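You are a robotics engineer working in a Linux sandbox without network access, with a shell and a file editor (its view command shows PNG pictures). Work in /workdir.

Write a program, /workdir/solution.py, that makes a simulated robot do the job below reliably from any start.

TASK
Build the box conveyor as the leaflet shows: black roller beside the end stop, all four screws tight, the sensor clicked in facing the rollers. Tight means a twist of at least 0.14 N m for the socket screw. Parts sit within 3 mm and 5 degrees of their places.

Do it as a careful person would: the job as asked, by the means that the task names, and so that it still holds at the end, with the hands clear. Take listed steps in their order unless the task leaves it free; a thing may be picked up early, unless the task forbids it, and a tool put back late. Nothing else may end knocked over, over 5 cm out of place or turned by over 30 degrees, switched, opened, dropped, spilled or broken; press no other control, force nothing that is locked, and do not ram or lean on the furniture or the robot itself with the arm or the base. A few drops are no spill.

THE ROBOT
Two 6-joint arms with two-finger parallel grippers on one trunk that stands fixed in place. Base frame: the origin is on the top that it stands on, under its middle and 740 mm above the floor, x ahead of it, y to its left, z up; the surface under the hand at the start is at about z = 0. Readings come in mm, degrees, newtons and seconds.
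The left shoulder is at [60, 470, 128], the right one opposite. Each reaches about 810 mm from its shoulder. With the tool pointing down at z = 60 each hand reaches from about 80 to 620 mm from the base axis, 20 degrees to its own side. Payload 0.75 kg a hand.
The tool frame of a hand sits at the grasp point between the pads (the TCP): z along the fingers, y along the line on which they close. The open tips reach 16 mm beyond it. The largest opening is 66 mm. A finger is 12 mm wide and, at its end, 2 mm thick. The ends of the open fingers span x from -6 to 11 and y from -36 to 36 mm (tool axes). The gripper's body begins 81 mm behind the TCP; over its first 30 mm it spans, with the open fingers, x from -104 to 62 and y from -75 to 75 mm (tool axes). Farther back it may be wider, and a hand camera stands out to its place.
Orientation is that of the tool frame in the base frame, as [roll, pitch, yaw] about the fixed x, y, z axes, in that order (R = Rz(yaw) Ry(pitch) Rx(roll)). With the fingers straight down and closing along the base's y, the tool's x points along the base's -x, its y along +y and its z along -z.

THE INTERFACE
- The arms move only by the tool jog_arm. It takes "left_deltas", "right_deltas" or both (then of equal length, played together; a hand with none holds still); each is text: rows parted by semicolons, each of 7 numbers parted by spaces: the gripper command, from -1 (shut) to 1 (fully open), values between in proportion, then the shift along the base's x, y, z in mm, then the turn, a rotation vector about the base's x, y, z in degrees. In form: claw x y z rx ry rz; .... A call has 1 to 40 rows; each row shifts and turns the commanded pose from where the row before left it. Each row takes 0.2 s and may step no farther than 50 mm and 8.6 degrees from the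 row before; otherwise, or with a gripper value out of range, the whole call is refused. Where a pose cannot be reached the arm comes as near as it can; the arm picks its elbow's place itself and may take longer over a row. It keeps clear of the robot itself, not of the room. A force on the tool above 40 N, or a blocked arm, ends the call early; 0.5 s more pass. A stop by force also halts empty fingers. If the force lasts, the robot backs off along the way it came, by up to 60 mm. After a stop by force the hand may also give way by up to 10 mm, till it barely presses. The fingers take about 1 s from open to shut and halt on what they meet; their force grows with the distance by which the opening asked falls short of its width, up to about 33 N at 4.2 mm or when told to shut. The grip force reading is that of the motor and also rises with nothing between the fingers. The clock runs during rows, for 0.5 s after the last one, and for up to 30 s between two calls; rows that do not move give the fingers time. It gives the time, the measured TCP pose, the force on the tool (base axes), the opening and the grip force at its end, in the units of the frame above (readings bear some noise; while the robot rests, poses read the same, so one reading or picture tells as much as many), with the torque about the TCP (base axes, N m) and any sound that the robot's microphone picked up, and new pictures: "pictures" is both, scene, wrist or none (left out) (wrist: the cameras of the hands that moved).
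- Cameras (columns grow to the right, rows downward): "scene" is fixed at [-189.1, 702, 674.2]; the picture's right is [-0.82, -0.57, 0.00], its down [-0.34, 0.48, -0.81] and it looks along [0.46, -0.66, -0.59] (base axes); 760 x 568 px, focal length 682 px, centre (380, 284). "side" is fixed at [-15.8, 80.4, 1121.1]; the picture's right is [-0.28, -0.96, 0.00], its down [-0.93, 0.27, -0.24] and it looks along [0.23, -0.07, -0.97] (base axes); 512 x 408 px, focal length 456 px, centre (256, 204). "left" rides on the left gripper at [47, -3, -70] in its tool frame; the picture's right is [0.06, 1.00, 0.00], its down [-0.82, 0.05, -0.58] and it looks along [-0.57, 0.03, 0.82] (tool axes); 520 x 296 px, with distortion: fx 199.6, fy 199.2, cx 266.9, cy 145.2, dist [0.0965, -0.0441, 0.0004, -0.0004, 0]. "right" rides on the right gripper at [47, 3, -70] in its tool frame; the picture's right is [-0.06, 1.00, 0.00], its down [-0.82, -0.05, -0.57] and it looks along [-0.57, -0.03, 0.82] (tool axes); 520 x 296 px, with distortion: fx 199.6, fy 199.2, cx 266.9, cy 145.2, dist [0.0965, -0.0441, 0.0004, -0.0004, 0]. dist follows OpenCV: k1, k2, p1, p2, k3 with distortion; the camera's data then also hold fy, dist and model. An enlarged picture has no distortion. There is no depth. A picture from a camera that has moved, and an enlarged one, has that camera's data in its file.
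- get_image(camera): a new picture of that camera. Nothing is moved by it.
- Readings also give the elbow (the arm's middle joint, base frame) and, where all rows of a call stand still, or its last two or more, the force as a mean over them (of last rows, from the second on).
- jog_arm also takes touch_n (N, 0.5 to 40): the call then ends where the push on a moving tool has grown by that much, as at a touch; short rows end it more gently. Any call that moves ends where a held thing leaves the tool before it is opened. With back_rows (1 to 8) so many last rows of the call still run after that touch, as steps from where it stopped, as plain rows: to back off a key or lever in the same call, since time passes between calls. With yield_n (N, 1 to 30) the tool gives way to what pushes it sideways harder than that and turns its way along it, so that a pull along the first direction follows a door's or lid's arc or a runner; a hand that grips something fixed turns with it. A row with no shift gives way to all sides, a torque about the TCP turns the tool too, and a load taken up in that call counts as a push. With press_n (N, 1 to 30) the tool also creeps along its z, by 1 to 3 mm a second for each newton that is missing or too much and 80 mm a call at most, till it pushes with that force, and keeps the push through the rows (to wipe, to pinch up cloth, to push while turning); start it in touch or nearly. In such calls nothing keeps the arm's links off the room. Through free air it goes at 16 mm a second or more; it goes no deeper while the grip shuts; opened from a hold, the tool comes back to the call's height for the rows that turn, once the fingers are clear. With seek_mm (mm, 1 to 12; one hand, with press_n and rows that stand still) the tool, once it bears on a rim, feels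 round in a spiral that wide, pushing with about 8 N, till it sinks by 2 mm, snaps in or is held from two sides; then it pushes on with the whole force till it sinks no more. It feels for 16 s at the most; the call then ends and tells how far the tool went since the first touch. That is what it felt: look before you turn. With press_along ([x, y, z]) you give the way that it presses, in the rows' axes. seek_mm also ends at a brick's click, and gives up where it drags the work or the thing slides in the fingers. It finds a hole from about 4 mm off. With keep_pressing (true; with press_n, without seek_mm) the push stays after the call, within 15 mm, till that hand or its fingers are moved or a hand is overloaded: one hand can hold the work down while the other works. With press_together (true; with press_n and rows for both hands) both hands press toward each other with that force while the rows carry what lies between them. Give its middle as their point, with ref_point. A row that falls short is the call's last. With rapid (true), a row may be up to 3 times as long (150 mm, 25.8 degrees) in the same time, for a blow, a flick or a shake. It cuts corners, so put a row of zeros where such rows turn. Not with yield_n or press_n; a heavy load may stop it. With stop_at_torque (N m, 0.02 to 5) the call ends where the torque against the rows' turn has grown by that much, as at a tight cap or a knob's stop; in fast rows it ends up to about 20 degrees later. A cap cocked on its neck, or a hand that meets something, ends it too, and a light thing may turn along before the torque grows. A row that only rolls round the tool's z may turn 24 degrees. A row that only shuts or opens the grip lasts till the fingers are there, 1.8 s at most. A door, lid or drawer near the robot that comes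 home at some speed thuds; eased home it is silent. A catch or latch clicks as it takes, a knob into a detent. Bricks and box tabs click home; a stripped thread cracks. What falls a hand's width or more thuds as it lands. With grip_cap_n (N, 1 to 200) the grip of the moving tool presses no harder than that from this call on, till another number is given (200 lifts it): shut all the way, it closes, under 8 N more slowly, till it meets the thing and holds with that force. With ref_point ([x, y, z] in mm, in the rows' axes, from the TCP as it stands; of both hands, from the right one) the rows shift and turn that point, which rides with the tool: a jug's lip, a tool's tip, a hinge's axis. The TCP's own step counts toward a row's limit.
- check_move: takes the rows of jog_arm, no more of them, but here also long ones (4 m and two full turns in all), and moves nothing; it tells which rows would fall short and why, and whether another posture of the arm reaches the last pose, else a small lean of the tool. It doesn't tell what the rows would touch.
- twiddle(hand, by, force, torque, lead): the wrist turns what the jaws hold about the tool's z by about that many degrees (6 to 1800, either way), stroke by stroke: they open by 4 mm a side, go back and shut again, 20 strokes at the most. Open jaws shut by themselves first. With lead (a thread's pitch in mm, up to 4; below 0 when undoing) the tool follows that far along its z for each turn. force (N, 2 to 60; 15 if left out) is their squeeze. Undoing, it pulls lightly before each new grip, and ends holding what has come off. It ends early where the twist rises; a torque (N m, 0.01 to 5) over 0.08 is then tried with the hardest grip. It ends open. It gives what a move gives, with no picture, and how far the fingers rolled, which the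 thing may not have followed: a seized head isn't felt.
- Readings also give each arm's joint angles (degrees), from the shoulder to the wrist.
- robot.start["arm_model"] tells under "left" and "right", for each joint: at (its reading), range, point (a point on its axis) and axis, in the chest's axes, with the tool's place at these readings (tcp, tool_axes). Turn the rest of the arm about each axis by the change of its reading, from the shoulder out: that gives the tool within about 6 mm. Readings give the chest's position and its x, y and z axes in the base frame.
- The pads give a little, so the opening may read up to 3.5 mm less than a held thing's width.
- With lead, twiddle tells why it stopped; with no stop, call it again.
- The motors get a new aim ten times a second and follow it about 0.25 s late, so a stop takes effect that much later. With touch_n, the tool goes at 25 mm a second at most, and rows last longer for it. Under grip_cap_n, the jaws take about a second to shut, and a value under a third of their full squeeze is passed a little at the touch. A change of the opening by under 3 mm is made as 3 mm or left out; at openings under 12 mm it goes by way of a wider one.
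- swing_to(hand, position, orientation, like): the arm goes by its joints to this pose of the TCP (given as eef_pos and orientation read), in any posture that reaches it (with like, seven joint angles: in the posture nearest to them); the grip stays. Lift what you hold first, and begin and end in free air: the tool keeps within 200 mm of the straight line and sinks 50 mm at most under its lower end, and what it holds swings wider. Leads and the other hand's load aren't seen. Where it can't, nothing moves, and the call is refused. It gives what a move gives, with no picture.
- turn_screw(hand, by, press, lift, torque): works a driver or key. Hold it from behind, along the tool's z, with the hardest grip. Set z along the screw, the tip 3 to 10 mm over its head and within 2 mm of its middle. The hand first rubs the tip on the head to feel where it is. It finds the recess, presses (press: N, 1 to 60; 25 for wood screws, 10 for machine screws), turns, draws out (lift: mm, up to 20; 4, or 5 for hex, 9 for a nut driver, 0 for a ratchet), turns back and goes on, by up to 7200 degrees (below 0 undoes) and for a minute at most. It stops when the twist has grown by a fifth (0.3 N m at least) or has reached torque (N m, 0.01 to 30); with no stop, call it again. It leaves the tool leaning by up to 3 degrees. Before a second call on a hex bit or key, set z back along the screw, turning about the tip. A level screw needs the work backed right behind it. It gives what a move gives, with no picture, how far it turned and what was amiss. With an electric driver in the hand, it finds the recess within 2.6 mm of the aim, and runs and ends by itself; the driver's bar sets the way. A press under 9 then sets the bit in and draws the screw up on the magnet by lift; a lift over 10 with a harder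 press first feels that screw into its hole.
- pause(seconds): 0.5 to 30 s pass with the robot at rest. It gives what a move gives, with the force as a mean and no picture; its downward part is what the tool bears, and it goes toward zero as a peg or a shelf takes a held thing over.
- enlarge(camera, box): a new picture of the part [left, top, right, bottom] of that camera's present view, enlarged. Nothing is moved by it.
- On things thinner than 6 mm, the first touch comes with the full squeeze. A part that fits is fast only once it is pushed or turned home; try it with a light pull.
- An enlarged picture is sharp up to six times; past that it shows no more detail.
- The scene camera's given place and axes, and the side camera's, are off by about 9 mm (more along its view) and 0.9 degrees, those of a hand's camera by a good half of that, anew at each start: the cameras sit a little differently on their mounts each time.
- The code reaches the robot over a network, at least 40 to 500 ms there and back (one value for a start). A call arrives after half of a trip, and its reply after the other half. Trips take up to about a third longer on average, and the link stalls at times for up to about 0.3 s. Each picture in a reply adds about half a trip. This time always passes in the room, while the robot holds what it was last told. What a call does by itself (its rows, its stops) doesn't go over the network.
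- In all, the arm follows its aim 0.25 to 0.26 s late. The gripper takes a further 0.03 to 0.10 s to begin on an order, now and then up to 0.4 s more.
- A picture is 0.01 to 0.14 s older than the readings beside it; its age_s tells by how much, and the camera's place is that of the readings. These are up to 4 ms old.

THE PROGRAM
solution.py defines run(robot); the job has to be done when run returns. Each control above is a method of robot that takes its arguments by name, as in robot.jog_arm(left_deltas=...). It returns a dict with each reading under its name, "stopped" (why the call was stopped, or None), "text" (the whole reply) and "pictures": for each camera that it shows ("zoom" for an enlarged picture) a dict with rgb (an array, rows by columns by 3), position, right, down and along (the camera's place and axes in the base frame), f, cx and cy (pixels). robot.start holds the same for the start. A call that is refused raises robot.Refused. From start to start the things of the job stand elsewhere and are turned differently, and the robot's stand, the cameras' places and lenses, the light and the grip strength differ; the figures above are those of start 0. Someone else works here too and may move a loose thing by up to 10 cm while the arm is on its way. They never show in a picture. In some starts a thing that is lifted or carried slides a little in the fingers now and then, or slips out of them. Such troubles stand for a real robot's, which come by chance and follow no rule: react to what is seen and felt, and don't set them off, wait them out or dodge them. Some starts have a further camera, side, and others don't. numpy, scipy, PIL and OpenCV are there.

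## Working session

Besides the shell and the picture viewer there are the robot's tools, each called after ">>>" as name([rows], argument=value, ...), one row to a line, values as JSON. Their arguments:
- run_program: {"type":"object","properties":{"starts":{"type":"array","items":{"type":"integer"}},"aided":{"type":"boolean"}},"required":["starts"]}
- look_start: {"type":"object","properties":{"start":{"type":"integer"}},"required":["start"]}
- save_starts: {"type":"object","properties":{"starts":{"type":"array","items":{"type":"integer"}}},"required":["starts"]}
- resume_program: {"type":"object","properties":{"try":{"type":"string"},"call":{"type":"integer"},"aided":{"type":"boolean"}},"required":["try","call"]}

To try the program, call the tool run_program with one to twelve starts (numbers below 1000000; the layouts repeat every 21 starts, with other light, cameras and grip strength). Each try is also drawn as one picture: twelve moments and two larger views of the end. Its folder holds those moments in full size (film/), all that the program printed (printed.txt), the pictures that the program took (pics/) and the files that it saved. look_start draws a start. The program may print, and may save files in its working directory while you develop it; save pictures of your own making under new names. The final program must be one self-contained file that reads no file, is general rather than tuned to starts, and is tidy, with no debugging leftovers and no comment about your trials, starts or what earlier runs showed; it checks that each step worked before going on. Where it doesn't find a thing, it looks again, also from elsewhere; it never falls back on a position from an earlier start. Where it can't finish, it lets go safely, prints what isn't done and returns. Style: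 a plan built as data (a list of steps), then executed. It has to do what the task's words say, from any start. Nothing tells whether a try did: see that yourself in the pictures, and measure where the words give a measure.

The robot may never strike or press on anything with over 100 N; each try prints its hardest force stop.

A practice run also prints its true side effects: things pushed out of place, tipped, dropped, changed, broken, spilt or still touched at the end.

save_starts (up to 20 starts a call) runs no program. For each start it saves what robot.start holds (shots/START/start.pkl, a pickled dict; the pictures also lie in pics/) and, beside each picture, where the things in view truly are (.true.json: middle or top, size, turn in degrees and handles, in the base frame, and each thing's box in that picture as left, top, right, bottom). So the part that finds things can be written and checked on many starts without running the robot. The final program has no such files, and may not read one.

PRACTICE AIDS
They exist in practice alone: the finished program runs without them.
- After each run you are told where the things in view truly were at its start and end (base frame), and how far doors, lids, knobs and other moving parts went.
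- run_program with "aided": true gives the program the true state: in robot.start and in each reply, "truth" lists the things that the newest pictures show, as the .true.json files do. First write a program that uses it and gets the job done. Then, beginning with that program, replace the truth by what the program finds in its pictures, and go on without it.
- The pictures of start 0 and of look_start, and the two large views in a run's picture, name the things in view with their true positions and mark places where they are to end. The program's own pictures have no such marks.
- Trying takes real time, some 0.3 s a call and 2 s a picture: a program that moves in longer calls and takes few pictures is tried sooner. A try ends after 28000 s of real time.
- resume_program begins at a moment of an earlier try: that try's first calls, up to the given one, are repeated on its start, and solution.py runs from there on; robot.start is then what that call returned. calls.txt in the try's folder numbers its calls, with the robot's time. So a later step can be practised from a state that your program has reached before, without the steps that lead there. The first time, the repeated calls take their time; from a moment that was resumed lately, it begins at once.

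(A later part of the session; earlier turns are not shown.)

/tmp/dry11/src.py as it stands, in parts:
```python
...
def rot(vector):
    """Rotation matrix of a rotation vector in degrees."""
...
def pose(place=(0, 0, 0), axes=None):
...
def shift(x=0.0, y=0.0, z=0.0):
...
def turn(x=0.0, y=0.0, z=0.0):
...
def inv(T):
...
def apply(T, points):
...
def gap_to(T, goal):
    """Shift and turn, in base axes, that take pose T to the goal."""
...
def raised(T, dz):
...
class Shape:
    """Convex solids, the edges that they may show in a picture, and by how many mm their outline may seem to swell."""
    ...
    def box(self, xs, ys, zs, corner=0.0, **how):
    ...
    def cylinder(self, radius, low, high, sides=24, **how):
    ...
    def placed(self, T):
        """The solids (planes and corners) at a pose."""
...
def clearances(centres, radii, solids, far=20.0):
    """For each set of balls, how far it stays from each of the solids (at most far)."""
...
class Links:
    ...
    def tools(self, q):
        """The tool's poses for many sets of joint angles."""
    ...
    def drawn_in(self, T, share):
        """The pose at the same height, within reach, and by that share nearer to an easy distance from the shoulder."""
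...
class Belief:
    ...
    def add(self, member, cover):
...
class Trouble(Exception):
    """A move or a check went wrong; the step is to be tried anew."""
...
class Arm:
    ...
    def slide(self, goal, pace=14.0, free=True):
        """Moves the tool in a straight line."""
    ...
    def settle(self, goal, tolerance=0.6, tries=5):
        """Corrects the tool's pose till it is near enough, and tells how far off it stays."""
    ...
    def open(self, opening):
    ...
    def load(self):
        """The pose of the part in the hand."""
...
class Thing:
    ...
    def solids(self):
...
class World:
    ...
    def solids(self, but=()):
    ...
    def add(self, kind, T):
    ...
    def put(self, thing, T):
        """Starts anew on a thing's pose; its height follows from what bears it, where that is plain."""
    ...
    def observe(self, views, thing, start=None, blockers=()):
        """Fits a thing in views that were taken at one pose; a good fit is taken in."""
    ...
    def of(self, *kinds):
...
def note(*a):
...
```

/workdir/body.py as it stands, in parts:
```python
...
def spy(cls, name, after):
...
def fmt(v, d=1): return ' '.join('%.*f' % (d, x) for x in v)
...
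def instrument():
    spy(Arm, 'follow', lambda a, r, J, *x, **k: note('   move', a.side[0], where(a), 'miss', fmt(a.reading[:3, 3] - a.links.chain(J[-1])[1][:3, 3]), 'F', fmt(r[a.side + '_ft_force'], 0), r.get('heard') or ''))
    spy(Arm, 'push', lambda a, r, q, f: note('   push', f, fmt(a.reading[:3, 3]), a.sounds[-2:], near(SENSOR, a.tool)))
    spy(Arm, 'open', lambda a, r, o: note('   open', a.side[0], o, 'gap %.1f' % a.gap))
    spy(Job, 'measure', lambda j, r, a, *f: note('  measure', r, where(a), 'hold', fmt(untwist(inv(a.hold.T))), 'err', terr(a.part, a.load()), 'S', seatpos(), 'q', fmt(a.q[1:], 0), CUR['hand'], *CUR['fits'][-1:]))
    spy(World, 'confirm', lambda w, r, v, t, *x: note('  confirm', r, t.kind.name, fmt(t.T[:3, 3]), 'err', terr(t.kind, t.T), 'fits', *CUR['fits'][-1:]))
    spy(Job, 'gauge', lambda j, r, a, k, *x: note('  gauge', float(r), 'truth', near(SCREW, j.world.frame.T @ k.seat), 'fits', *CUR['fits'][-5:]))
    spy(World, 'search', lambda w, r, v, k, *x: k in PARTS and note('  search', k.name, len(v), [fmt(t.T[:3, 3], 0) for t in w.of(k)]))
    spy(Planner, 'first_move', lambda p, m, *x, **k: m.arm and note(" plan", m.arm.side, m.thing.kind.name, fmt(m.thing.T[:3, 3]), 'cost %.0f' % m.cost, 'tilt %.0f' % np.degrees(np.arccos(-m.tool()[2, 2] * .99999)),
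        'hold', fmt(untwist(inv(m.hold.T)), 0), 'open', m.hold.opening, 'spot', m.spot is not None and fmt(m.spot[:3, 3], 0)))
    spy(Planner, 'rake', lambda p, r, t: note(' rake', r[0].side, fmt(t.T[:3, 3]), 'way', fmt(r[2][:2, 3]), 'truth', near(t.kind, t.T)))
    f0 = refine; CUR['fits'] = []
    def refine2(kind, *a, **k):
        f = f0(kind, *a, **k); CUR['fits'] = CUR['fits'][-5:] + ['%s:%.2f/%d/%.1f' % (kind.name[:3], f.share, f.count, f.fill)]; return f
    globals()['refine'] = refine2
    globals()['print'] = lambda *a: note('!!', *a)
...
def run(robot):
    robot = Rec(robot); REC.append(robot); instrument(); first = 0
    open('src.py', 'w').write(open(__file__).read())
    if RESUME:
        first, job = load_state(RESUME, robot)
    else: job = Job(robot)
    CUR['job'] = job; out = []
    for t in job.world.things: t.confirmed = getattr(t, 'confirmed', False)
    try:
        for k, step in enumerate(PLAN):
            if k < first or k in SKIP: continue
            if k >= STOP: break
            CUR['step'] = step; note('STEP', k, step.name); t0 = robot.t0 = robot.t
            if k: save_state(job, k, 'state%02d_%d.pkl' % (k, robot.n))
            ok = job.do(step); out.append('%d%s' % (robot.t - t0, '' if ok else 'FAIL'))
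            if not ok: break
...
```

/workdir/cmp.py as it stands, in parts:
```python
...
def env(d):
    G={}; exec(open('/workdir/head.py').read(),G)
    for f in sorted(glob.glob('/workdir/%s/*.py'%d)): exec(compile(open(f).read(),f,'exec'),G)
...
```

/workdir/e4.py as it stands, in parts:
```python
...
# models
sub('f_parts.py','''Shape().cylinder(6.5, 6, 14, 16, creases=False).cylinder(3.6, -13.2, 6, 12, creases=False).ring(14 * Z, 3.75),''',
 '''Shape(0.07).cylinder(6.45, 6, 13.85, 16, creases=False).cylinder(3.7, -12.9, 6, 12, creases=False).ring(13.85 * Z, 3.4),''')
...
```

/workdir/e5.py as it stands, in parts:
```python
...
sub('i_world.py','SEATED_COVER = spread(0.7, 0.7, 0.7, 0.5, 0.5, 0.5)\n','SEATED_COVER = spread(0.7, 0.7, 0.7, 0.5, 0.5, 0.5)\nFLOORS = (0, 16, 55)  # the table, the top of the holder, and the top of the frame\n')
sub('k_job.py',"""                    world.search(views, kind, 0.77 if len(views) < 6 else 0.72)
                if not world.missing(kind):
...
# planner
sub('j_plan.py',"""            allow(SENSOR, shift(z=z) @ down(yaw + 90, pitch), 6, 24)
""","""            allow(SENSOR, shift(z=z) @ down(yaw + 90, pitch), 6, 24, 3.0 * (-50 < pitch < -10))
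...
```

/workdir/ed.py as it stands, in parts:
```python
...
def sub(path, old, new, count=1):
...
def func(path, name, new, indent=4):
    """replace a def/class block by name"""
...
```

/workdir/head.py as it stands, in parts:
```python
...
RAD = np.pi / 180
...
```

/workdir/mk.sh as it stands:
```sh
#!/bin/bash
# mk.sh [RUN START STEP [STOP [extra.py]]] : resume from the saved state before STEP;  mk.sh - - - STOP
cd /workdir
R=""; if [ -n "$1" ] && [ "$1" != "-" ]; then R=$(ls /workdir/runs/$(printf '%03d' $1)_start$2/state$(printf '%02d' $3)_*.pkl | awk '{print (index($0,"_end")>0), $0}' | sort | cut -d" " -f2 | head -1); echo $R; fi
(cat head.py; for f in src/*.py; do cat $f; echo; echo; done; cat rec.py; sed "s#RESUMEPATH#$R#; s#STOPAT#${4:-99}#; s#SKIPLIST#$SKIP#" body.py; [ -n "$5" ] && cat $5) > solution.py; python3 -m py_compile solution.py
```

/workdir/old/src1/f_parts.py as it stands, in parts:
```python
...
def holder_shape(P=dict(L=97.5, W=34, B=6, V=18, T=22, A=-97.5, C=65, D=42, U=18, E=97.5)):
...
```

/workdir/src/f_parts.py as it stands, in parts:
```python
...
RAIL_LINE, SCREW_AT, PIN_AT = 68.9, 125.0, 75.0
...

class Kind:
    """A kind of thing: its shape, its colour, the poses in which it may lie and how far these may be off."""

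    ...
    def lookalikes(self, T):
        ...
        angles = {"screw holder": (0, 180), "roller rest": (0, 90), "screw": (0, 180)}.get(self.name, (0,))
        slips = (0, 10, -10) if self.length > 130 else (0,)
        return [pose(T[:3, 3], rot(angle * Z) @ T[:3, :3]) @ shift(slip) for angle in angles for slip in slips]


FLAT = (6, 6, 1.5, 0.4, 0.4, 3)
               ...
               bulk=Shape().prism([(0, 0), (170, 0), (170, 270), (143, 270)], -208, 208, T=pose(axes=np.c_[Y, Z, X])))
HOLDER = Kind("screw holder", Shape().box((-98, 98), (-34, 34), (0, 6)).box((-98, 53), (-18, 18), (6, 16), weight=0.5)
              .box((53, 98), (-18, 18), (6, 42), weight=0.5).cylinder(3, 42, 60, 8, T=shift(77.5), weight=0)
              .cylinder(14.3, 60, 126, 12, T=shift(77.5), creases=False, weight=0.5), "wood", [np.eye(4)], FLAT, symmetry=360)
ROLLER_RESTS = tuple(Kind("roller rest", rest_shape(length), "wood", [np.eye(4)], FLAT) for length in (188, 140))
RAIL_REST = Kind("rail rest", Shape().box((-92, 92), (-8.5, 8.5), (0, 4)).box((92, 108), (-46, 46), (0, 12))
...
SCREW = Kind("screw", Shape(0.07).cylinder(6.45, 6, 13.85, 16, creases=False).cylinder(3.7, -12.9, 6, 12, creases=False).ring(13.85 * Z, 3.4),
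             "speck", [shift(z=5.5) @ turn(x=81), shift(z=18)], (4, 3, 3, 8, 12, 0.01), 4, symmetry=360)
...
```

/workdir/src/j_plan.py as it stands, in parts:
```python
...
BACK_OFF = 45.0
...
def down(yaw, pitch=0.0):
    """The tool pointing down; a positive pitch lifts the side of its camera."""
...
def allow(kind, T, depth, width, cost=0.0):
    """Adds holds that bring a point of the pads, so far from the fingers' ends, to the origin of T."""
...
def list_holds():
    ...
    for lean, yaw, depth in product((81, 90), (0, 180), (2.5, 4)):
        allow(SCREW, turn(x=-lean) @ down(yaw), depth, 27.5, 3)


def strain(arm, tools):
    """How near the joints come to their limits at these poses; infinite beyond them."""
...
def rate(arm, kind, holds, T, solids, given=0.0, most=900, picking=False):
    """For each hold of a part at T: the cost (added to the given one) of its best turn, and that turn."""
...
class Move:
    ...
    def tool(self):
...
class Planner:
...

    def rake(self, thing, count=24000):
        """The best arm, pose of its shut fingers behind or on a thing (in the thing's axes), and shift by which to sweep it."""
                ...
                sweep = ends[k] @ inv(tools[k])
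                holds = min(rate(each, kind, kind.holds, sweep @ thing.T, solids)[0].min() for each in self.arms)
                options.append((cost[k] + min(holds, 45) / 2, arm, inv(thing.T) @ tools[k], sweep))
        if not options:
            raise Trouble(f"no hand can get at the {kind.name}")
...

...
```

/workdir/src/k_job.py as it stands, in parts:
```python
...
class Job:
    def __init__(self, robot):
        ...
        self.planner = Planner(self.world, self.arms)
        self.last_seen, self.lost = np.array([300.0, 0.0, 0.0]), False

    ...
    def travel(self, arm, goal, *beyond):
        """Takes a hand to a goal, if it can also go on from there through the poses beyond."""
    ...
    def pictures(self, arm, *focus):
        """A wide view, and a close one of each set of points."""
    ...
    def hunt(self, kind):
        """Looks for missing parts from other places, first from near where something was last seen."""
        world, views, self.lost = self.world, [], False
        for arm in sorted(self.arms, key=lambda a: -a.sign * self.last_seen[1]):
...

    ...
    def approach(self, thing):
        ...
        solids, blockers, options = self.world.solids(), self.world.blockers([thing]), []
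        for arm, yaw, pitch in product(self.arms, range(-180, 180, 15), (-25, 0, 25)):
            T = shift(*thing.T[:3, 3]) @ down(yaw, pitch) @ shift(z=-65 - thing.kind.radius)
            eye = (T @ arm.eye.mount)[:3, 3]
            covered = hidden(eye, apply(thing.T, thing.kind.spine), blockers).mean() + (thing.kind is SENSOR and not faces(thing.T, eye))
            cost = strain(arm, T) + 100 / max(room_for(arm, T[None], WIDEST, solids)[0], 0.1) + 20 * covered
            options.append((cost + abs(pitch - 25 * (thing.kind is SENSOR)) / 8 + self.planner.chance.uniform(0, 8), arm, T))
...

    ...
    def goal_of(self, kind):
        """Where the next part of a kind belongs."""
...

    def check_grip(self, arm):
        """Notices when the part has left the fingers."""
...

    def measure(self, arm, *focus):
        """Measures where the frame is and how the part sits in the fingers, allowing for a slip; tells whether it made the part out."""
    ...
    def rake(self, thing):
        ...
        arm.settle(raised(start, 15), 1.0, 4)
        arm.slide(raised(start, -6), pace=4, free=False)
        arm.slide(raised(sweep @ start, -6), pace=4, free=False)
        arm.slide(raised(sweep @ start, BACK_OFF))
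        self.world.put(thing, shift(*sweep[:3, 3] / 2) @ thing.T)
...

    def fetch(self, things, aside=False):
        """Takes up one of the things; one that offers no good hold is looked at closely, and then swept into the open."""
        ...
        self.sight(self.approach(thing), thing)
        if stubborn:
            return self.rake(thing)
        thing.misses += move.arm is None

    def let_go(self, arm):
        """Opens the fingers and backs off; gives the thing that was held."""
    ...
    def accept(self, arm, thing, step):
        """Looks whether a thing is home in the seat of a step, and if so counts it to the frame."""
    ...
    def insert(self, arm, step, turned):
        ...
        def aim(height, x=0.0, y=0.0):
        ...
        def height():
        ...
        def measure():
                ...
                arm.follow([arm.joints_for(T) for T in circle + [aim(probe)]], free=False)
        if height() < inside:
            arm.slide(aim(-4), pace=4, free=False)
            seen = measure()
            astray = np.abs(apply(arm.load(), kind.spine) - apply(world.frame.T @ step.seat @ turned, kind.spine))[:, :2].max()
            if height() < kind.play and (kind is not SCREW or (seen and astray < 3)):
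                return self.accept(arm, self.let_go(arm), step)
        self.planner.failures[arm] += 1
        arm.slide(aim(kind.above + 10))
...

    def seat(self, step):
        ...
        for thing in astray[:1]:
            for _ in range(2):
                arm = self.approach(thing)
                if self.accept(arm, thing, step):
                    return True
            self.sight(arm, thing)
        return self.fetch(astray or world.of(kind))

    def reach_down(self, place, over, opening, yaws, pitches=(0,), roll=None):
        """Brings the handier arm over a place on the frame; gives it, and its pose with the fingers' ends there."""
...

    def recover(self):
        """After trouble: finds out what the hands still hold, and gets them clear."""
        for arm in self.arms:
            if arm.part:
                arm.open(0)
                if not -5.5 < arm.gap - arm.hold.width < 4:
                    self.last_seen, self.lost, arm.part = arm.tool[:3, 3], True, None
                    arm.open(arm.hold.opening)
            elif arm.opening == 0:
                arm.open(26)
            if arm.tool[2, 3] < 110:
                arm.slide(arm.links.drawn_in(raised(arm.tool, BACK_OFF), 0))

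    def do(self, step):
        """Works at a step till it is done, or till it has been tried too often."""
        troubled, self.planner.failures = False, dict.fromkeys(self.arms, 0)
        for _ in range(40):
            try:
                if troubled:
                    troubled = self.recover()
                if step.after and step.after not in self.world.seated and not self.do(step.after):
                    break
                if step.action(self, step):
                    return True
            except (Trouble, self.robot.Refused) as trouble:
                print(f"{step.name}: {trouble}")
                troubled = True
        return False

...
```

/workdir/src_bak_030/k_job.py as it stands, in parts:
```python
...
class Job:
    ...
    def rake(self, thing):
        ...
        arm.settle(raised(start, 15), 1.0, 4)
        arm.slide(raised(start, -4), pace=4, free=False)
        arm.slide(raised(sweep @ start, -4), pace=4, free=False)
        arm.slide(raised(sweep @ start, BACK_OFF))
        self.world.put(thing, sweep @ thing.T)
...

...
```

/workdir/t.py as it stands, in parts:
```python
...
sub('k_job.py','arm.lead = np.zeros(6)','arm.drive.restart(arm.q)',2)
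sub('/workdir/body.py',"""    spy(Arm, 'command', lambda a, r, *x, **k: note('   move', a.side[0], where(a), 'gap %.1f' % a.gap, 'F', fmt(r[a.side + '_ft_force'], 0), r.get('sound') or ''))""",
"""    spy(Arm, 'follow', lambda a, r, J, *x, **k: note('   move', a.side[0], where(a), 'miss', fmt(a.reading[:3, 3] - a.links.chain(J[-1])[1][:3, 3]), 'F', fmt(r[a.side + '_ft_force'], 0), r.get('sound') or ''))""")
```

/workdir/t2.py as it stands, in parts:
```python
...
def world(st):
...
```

```bash
cd /workdir && python3 - <<'E'
from ed import *
sub('f_parts.py','''        slips = (0, 10, -10) if self.length > 130 else (0,)
''','''        slips = (0,) + (10, -10) * (self.length > 130) + (SCREW_AT - PIN_AT, PIN_AT - SCREW_AT) * (self.name == "rail")
'''.replace('(self.length > 130)','int(self.length > 130)'))
sub('f_parts.py','''HOLDER = Kind("screw holder", Shape().box((-98, 98), (-34, 34), (0, 6)).box((-98, 53), (-18, 18), (6, 16), weight=0.5)
              .box((53, 98), (-18, 18), (6, 42), weight=0.5).cylinder(3, 42, 60, 8, T=shift(77.5), weight=0)
              .cylinder(14.3, 60, 126, 12, T=shift(77.5), creases=False, weight=0.5), "wood", [np.eye(4)], FLAT, symmetry=360)
''','''HOLDER = Kind("screw holder", holder_shape(0), "wood", [np.eye(4)], FLAT, bulk=holder_shape(6), symmetry=360)
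''')
sub('f_parts.py','''class Kind:''','''def holder_shape(berth):
    """The screw holder with the driver that stands in it, and a berth round the driver's handle."""
    shape = Shape().box((-98, 98), (-34, 34), (0, 6)).box((-98, 53), (-18, 18), (6, 16), weight=0.5)
    shape.box((53, 98), (-18, 18), (6, 42), weight=0.5).cylinder(3, 42, 60, 8, T=shift(77.5), weight=0)
    return shape.cylinder(14.3 + berth, 60, 126 + berth, 12, T=shift(77.5), creases=False, weight=0.5)


class Kind:''')
sub('j_plan.py','''        allow(SCREW, turn(x=-lean) @ down(yaw), depth, 27.5, 3)
''','''        allow(SCREW, turn(x=-lean) @ down(yaw), depth, 27.5, 3)
    for x, yaw, pitch in product((-75, -50, -25, 0), (0, 180), pitches):
        allow(HOLDER, shift(x, 0, 9 + 5.5 * abs(np.sin(pitch * RAD))) @ down(yaw, pitch), 0, 36, abs(x) / 25)
''')
sub('j_plan.py','''                holds = min(rate(each, kind, kind.holds, sweep @ thing.T, solids)[0].min() for each in self.arms)
                options.append((cost[k] + min(holds, 45) / 2, arm, inv(thing.T) @ tools[k], sweep))
''','''                options.append((cost[k] + min(self.handiest(kind, sweep @ thing.T, solids)[0], 45) / 2, arm, inv(thing.T) @ tools[k], sweep))
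''')
sub('j_plan.py','''    def rake(self''','''    def handiest(self, kind, T, solids):
        """The cost, arm and hold of the easiest way to grip a thing at this pose."""
        costs = np.array([rate(arm, kind, kind.holds, T, solids)[0] for arm in self.arms])
        a, h = np.unravel_index(costs.argmin(), costs.shape)
        return costs.min(), self.arms[a], kind.holds[h]

    def way_aside(self, holder, thing):
        """The shift of the screw holder that frees a thing best, or None if the holder is not in the way."""
        others = self.world.solids([thing, holder])
        rim = apply(holder.T, np.array(list(product(np.linspace(-98, 98, 15), (-34, 0, 34), [3]))))
        options = [(self.handiest(thing.kind, thing.T, others + holder.solids())[0] - 8, None)]
        for sweep in [shift(*rot(angle * Z)[0] * 36) for angle in range(0, 360, 30)]:
            if clearances(apply(sweep, rim)[None], 0.0, others + thing.solids()).min() > 8:
                options.append((self.handiest(thing.kind, thing.T, others + HOLDER.bulk.placed(sweep @ holder.T))[0], sweep))
        return min(options, key=lambda option: option[0])[1]

    def rake(self''')
sub('k_job.py','''    def fetch(self''','''    def make_way(self, thing):
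        """Draws the screw holder a little aside, once only, if it keeps the hands from a thing; tells whether it did."""
        holder = next((each for each in self.world.of(HOLDER) if not each.misses), None)
        sweep = holder and self.planner.way_aside(holder, thing)
        if sweep is None:
            return False
        cost, arm, hold = self.planner.handiest(HOLDER, holder.T, self.world.solids() + HOLDER.bulk.placed(sweep @ holder.T)[2:])
        if not np.isfinite(cost):
            return False
        arm.open(hold.opening)
        self.travel(arm, holder.T @ hold.T @ shift(z=-BACK_OFF), holder.T @ hold.T, sweep @ holder.T @ hold.T)
        self.world.observe(self.pictures(arm), holder)
        arm.settle(holder.T @ hold.T @ shift(z=-12), 1.2, 3)
        arm.slide(holder.T @ hold.T)
        arm.open(0)
        if abs(arm.gap - hold.width) > 5:
            raise Trouble("the fingers missed the screw holder")
        holder.misses = 1
        arm.slide(sweep @ arm.tool, pace=4, free=False)
        self.world.put(holder, sweep @ holder.T)
        arm.open(hold.opening)
        arm.slide(arm.tool @ shift(z=-BACK_OFF))
        self.world.observe(self.pictures(arm), holder)
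        thing.misses = 0
        return True

    def fetch(self''')
sub('k_job.py','''        if stubborn:
            return self.rake(thing)
        thing.misses += move.arm is None
''','''        if not stubborn:
            thing.misses += move.arm is None
        elif not self.make_way(thing):
            self.rake(thing)
''')
sub('k_job.py','''        arm.slide(raised(start, -6), pace=4, free=False)
        arm.slide(raised(sweep @ start, -6), pace=4, free=False)
''','''        arm.slide(raised(start, -4), pace=4, free=False)
        arm.slide(raised(sweep @ start, -4), pace=4, free=False)
''')
func('k_job.py','check_grip','''    def has_slipped(self, arm):
        """Whether the part has left the fingers; if so, it may have dropped into its seat, or else has to be looked for."""
        if not arm.part or -5.5 < arm.gap - arm.hold.width < 4:
            return False
        if np.linalg.norm(gap_to(arm.load(), self.goal_of(arm.part))[:3]) < 50:
            self.world.add(arm.part, self.goal_of(arm.part))
        self.last_seen, self.lost, arm.part = arm.tool[:3, 3], True, None
        return True

    def check_grip(self, arm):
        if self.has_slipped(arm):
            raise Trouble("the part is not in the fingers")
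''')
func('k_job.py','recover','''    def recover(self):
        """After trouble: finds out what the hands still hold, and gets them clear."""
        for arm in self.arms:
            with suppress(Trouble):
                if arm.part:
                    arm.open(0)
                    if self.has_slipped(arm):
                        arm.open(arm.hold.opening)
                elif arm.opening == 0:
                    arm.open(min(arm.gap, 40) + 26 * (arm.gap < 20) + 12 * (arm.gap >= 20))
                if arm.tool[2, 3] < 110:
                    arm.slide(arm.links.drawn_in(raised(arm.tool, BACK_OFF), 0))
'''.replace("arm.open(min(arm.gap, 40) + 26 * (arm.gap < 20) + 12 * (arm.gap >= 20))","arm.open(arm.gap + 15)"))
func('k_job.py','do','''    def do(self, step):
        """Works at a step till it is done, or till it has been tried too often."""
        self.planner.failures, self.hunts = dict.fromkeys(self.arms, 0), 0
        for _ in range(40):
            try:
                if self.hunts > 6 or (step.after and step.after not in self.world.seated and not self.do(step.after)):
                    break
                if step.action(self, step):
                    return True
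            except (Trouble, self.robot.Refused) as trouble:
                print(f"{step.name}: {trouble}")
                self.recover()
        return False
''')
sub('k_job.py','with suppress(Trouble):','with suppress(Trouble, self.robot.Refused):')
sub('k_job.py','self.last_seen, self.lost = np.array([300.0, 0.0, 0.0]), False','self.last_seen, self.lost, self.hunts = np.array([300.0, 0.0, 0.0]), False, 0')
sub('k_job.py','world, views, self.lost = self.world, [], False','world, views, self.lost, self.hunts = self.world, [], False, self.hunts + 1')
sub('k_job.py','''        if height() < inside:
            arm.slide(aim(-4), pace=4, free=False)
            seen = measure()
            astray = np.abs(apply(arm.load(), kind.spine) - apply(world.frame.T @ step.seat @ turned, kind.spine))[:, :2].max()
            if height() < kind.play and (kind is not SCREW or (seen and astray < 3)):
                return self.accept(arm, self.let_go(arm), step)
''','''        for _ in range(2):
            if height() < inside:
                arm.slide(aim(-4), pace=4, free=False)
                seen = measure()
                astray = np.abs(apply(arm.load(), kind.spine) - apply(world.frame.T @ step.seat @ turned, kind.spine))[:, :2].max()
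                if height() < kind.play and (kind is not SCREW or (seen and astray < 3)):
                    return self.accept(arm, self.let_go(arm), step)
''')
sub('k_job.py','''        for arm, yaw, pitch in product(self.arms, range(-180, 180, 15), (-25, 0, 25)):
            T = shift(*thing.T[:3, 3]) @ down(yaw, pitch) @ shift(z=-65 - thing.kind.radius)
''','''        for arm, yaw, pitch, far in product(self.arms, range(-180, 180, 15), (-25, 0, 25), (0, 1)):
            T = shift(*thing.T[:3, 3]) @ down(yaw, pitch) @ shift(z=-65 - 35 * far - thing.kind.radius)
''')
sub('k_job.py','[0], 0.1) + 20 * covered','[0], 0.1) + 20 * covered + 10 * far')
E
cat head.py; grep -n "HOLDER" src/*.py | cut -c1-160
```

```text
"""Builds the box conveyor: finds the parts with the hand cameras, then works through PLAN and checks every step."""
import re
from itertools import product

import cv2
import numpy as np
from scipy.linalg import block_diag
from scipy.spatial.transform import Rotation

RAD = np.pi / 180
X, Y, Z = np.eye(3)


src/f_parts.py:150:HOLDER = Kind("screw holder", holder_shape(0), "wood", [np.eye(4)], FLAT, bulk=holder_shape(6), symmetry=360)
src/f_parts.py:163:LARGE = (RAIL, STEEL_ROLLER, BLACK_ROLLER, END_STOP, SENSOR, HOLDER, RAIL_REST, *ROLLER_RESTS)
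src/i_world.py:213:            return T[2, 3] < 30 and all((np.abs(apply(inv(holder.T), T[:3, 3])[:2]) < (98, 12)).all() for holder in self.of(HOLDER))
src/j_plan.py:52:        allow(HOLDER, shift(x, 0, 9 + 5.5 * abs(np.sin(pitch * RAD))) @ down(yaw, pitch), 0, 36, abs(x) / 25)
src/j_plan.py:187:                options.append((self.handiest(thing.kind, thing.T, others + HOLDER.bulk.placed(sweep @ holder.T))[0], sweep))
src/k_job.py:214:        holder = next((each for each in self.world.of(HOLDER) if not each.misses), None)
src/k_job.py:218:        cost, arm, hold = self.planner.handiest(HOLDER, holder.T, self.world.solids() + HOLDER.bulk.placed(sweep @ holder.T)[2:])
```

```bash
cd /workdir && python3 - <<'E'
from ed import *
sub('/workdir/head.py','import re\n','import re\nfrom contextlib import suppress\n')
sub('j_plan.py',', 0, 36, abs(x) / 25)',', 0, 36)')
sub('j_plan.py','for x, yaw, pitch in product((-75, -50, -25, 0), (0, 180), pitches):','for x, yaw, pitch in product((-50, -25, 0), (0, 180), pitches):')
func('k_job.py','make_way','''    def make_way(self, thing):
        """Draws the screw holder a little aside, once only, if it keeps the hands from a thing; tells whether it did."""
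        holder = next(iter(self.world.of(HOLDER)), None)
        sweep = self.planner.way_aside(holder, thing) if holder and not self.holder_moved else None
        if sweep is None:
            return False
        cost, arm, hold = self.planner.handiest(HOLDER, holder.T, self.world.solids())
        if not np.isfinite(cost):
            return False
        arm.open(hold.opening)
        self.travel(arm, holder.T @ hold.T @ shift(z=-BACK_OFF), holder.T @ hold.T, sweep @ holder.T @ hold.T)
        self.world.observe(self.pictures(arm), holder)
        arm.settle(holder.T @ hold.T @ shift(z=-15), 1.2, 3)
        arm.slide(holder.T @ hold.T)
        arm.open(0)
        if abs(arm.gap - hold.width) > 5:
            raise Trouble("the fingers missed the screw holder")
        self.holder_moved, thing.misses = True, 0
        arm.slide(sweep @ arm.tool, pace=4, free=False)
        self.world.put(holder, sweep @ holder.T)
        arm.open(hold.opening)
        arm.slide(arm.tool @ shift(z=-BACK_OFF))
        self.world.observe(self.pictures(arm), holder)
        return True
''')
sub('k_job.py','self.last_seen, self.lost, self.hunts = np.array([300.0, 0.0, 0.0]), False, 0','self.last_seen, self.lost, self.hunts, self.holder_moved = np.array([300.0, 0.0, 0.0]), False, 0, False')
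sub('/workdir/body.py',"    for t in job.world.things: t.confirmed = getattr(t, 'confirmed', False)\n","    for t in job.world.things: t.confirmed = getattr(t, 'confirmed', False)\n    job.holder_moved = getattr(job, 'holder_moved', False)\n")
sub('/workdir/body.py',"    f0 = refine;","    spy(Planner, 'way_aside', lambda p, r, h, t: note(' aside', fmt(h.T[:3, 3]), r is not None and fmt(r[:2, 3])))\n    f0 = refine;")
E
./mk.sh 31 32 17 18; ls runs/031_start38/state17* runs/031_start2/state15*
```

```text
/workdir/runs/031_start32/state17_1031.pkl
runs/031_start2/state15_750.pkl
runs/031_start38/state17_1138_end.pkl
runs/031_start38/state17_901.pkl
```

>>> resume_program(try="031_start32", call=1031, aided=true)

```text
start 32: the program ran to its end; ended at 1308 s after 69 calls; force stops 0; side effects: none; picture: runs/034_start32/film.png
truly, at the start (base frame, mm): steel roller middle [284.0, 403.0, 18.0], turned -30.0 degrees; steel roller middle [242.0, 306.0, 22.0], turned -89.0 degrees; steel roller middle [243.0, 258.0, 22.0], turned -89.0 degrees; steel roller middle [248.0, 167.0, 18.0], turned -179.0 degrees; steel roller middle [470.0, 319.0, 18.0], turned 151.0 degrees; steel roller middle [445.0, 231.0, 22.0], turned -88.0 degrees; brake roller middle [447.0, 183.0, 22.0], turned -88.0 degrees; guide rail middle [384.0, -92.0, 14.0], turned 80.0 degrees; guide rail middle [479.0, -78.0, 19.0], turned -93.0 degrees; end stop middle [428.0, -319.0, 16.0], turned 68.0 degrees; socket screw middle [205.0, -287.0, 5.0], turned -124.0 degrees; socket screw middle [264.0, -429.0, 18.0], turned -102.0 degrees; socket screw middle [89.0, -318.0, 5.0], turned 150.0 degrees; socket screw middle [197.0, -560.0, 5.0], turned -88.0 degrees;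 box sensor middle [341.0, -313.0, 11.0], turned -95.0 degrees; rail rest middle [449.0, -77.0, 6.0], turned -93.0 degrees
truly, at the end (base frame, mm): steel roller middle [254.0, -65.0, 40.0], turned 90.0 degrees; steel roller middle [254.0, 85.0, 40.0], turned -90.0 degrees; steel roller middle [253.0, 35.0, 40.0], turned -90.0 degrees; steel roller middle [253.0, -165.0, 40.0], turned -90.0 degrees; steel roller middle [253.0, -115.0, 40.0], turned -90.0 degrees; steel roller middle [252.0, -15.0, 40.0], turned 90.0 degrees; brake roller middle [254.0, -215.0, 40.0], turned -90.0 degrees; guide rail middle [184.0, -65.0, 57.0], turned 90.0 degrees; guide rail middle [322.0, -65.0, 57.0], turned 90.0 degrees; end stop middle [428.0, -319.0, 16.0], turned 68.0 degrees; socket screw middle [184.0, -190.0, 58.0], turned 26.0 degrees; socket screw middle [322.0, -190.0, 58.0], turned -110.0 degrees; socket screw middle [322.0, 60.0, 58.0], turned -66.0 degrees; socket screw middle [184.0, 60.0, 63.0], turned -56.0 degrees; box sensor middle [341.0, -313.0, 11.0], turned -95.0 degrees; roller rest middle [242.0, 284.0, 14.0], turned -89.0 degrees
89
```

```bash
cd /workdir && cat runs/034_start32/notes.txt | cut -c1-220 | head -80 && wc -l src/*.py && cat mk.sh
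```

```text
0 1218s STEP 17 set screw 4
1 1221s    open r 66.00 gap 66.1
3 1229s    move r tool 185.8 -558.2 81.3 miss -1.0 1.1 1.5 F -1 -0 8 
5 1229s   confirm True screw 186.7 -559.2 7.5 err -10.3 0.8 2.5 fits scr:0.83/126/0.9
5 1229s  aside 245.9 -469.7 -0.6 31.2 18.0
6 1230s    open r 51 gap 51.0
7 1235s    move r tool 257.7 -418.5 71.6 miss 0.8 -0.2 2.6 F 1 -1 7 
9 1236s    move r tool 256.0 -417.8 40.8 miss -1.1 0.3 0.7 F 2 2 7 
10 1237s    move r tool 257.1 -418.0 39.8 miss 0.0 0.2 -0.2 F 1 -0 7 
11 1238s    move r tool 256.6 -418.9 25.8 miss -0.5 -0.6 0.7 F 1 2 8 
12 1239s    open r 0 gap 35.7
13 1242s    move r tool 289.3 -401.0 25.5 miss 1.7 0.3 0.2 F -10 -4 -2 
14 1243s    open r 51 gap 50.5
15 1244s    move r tool 289.9 -400.1 71.5 miss 0.3 -0.0 1.1 F 0 2 -10 
16 1244s  plan right screw 186.7 -559.2 7.4 cost 13 tilt 1 hold -8 0 15 0 99 0 open 28 spot 109 -228 6
17 1247s    open r 28 gap 27.5
19 1254s    move r tool 178.3 -555.5 69.8 miss -1.0 -0.8 3.0 F -1 -1 7 
21 1254s   confirm True screw 186.6 -558.9 6.4 err -10.4 1.1 1.4 fits scr:0.86/123/0.8
22 1256s    move r tool 178.4 -553.9 43.6 miss -1.2 0.6 0.2 F -2 -1 8 
24 1256s   confirm True screw 186.8 -559.1 5.8 err -10.2 0.9 0.8 fits scr:0.84/126/1.0
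25 1257s    move r tool 180.2 -555.0 28.0 miss 0.2 -0.1 -0.3 F 0 -0 9 
26 1258s    move r tool 180.2 -554.7 20.4 miss 0.3 0.4 0.1 F -0 -1 8 
27 1259s    open r 0 gap 11.9
28 1261s    move r tool 179.9 -554.6 65.3 miss 0.4 0.2 0.8 F 2 -2 -11 
30 1261s   measure True tool 179.9 -554.6 65.3 hold -8.7 -0.1 14.6 0.0 99.7 0.0 err -10.5 0.8 -0.3 S 179.9 59.7 q -23 141 -3 58 -1 0.84/99 fra:0.00/0/1.0
31 1268s    move r tool 102.4 -232.6 66.7 miss 1.1 0.5 1.5 F -2 2 6 
33 1268s   measure True tool 102.2 -231.9 66.7 hold -8.2 -0.8 15.5 0.2 101.1 -0.0 err -6.4 1.1 0.4 S 180.0 59.8 q -2 125 -3 53 51 0.85/98 fra:0.80/82/1.0
34 1269s    move r tool 102.2 -232.4 29.4 miss 1.0 0.0 0.5 F 0 2 7 
35 1271s    move r tool 100.4 -232.4 19.5 miss -0.8 0.1 1.6 F 2 -1 16 
36 1272s    open r 28 gap 27.8
37 1273s    move r tool 98.7 -233.1 41.2 miss -0.8 -0.3 0.8 F 0 -0 -10 
38 1274s    move r tool 97.3 -233.5 65.2 miss -0.7 0.2 1.6 F 1 0 -10 
40 1274s   confirm True screw 108.3 -227.7 5.6 err -5.7 1.3 0.6 fits scr:0.85/124/0.8
40 1274s  plan right screw 108.3 -227.7 5.6 cost 8 tilt 41 hold 8 0 21 -0 -140 -0 open 28 spot False
41 1275s    open r 28 gap 27.8
43 1283s    move r tool 65.4 -254.8 51.5 miss -1.2 -0.7 1.8 F -7 9 -3 
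45 1283s   confirm True screw 108.8 -227.3 5.3 err -5.2 1.7 0.3 fits scr:0.82/128/0.8
46 1285s    move r tool 79.6 -247.0 33.5 miss 0.1 -1.4 0.7 F -3 1 7 
48 1285s   confirm True screw 109.2 -227.4 5.2 err -4.8 1.6 0.2 fits scr:0.83/132/0.6
49 1286s    move r tool 88.8 -240.4 22.3 miss 0.9 0.5 0.8 F -4 2 6 
50 1287s    move r tool 93.0 -238.6 15.8 miss 0.7 -0.6 0.3 F -4 0 6 
51 1288s    open r 0 gap 11.9
52 1290s    move r tool 92.4 -238.9 62.3 miss -1.1 0.0 1.9 F 2 0 -11 
53 1299s    move r seat 1.9 3.4 36.8 ends -0.0 -0.0 -0.0 miss 3.3 -1.9 0.8 F 2 3 6 
55 1299s   measure True seat 1.4 3.7 36.5 ends 0.2 0.0 -0.0 hold 8.1 -0.9 20.6 -0.3 -140.9 -0.9 err -4.4 0.4 0.4 S 180.0 59.9 q 43 63 40 67 -87 0.85/110 fra:0.86/379/1.0
56 1300s    move r seat -0.1 1.1 18.9 ends 0.0 -0.0 -0.0 miss 1.0 0.1 0.9 F 2 2 5 
58 1300s   measure True seat -0.4 0.7 18.5 ends -0.2 -0.3 -0.0 hold 7.7 -1.2 21.3 -0.4 -138.6 -0.9 err -4.3 0.3 -0.6 S 180.0 59.9 q 44 63 40 66 -88 0.83/107 fra:0.86/399/1.0
59 1301s    move r seat -0.4 0.5 17.0 ends -0.0 -0.0 -0.0 miss 0.5 0.6 0.0 F 2 4 5 
60 1302s    move r seat -0.5 0.5 16.6 ends -0.0 0.0 -0.0 miss 0.6 0.5 0.5 F 6 14 -4 
61 1303s    move r seat -0.8 -0.1 7.7 ends -0.0 0.0 -0.0 miss -0.1 0.8 0.7 F 3 3 6 
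62 1305s    move r seat -0.9 -0.8 -0.2 ends 0.0 0.1 -0.0 miss -0.7 0.9 3.7 F 4 4 10 
64 1305s   measure True seat 1.0 1.5 0.1 ends -0.5 -0.7 -0.0 hold 9.7 -1.2 19.0 -0.6 -133.1 -1.4 err -2.6 -1.2 0.1 S 180.0 59.9 q 46 66 44 64 -92 0.83/64 fra:0.85/376/1.0
65 1306s    open r 28 gap 27.3
66 1307s    move r tool 196.9 46.1 102.6 miss 0.0 1.4 4.2 F -1 1 -8 
67 1308s    move r tool 209.2 37.9 122.1 miss 0.8 1.5 2.7 F -1 -0 -9 
69 1308s    home 0.82 88 1.0 0.3 -0.1 0.1 0.1 -0.2 -0.0 score 24 -15
    84 src/a_geom.py
   127 src/b_shape.py
   216 src/c_view.py
    78 src/d_links.py
    89 src/e_belief.py
   180 src/f_parts.py
    98 src/g_eye.py
   181 src/h_arm.py
   295 src/i_world.py
   238 src/j_plan.py
   527 src/k_job.py
  2113 total
#!/bin/bash
# mk.sh [RUN START STEP [STOP [extra.py]]] : resume from the saved state before STEP;  mk.sh - - - STOP
cd /workdir
R=""; if [ -n "$1" ] && [ "$1" != "-" ]; then R=$(ls /workdir/runs/$(printf '%03d' $1)_start$2/state$(printf '%02d' $3)_*.pkl | awk '{print (index($0,"_end")>0), $0}' | sort | cut -d" " -f2 | head -1); echo $R; fi
(cat head.py; for f in src/*.py; do cat $f; echo; echo; done; cat rec.py; sed "s#RESUMEPATH#$R#; s#STOPAT#${4:-99}#; s#SKIPLIST#$SKIP#" body.py; [ -n "$5" ] && cat $5) > solution.py; python3 -m py_compile solution.py
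```

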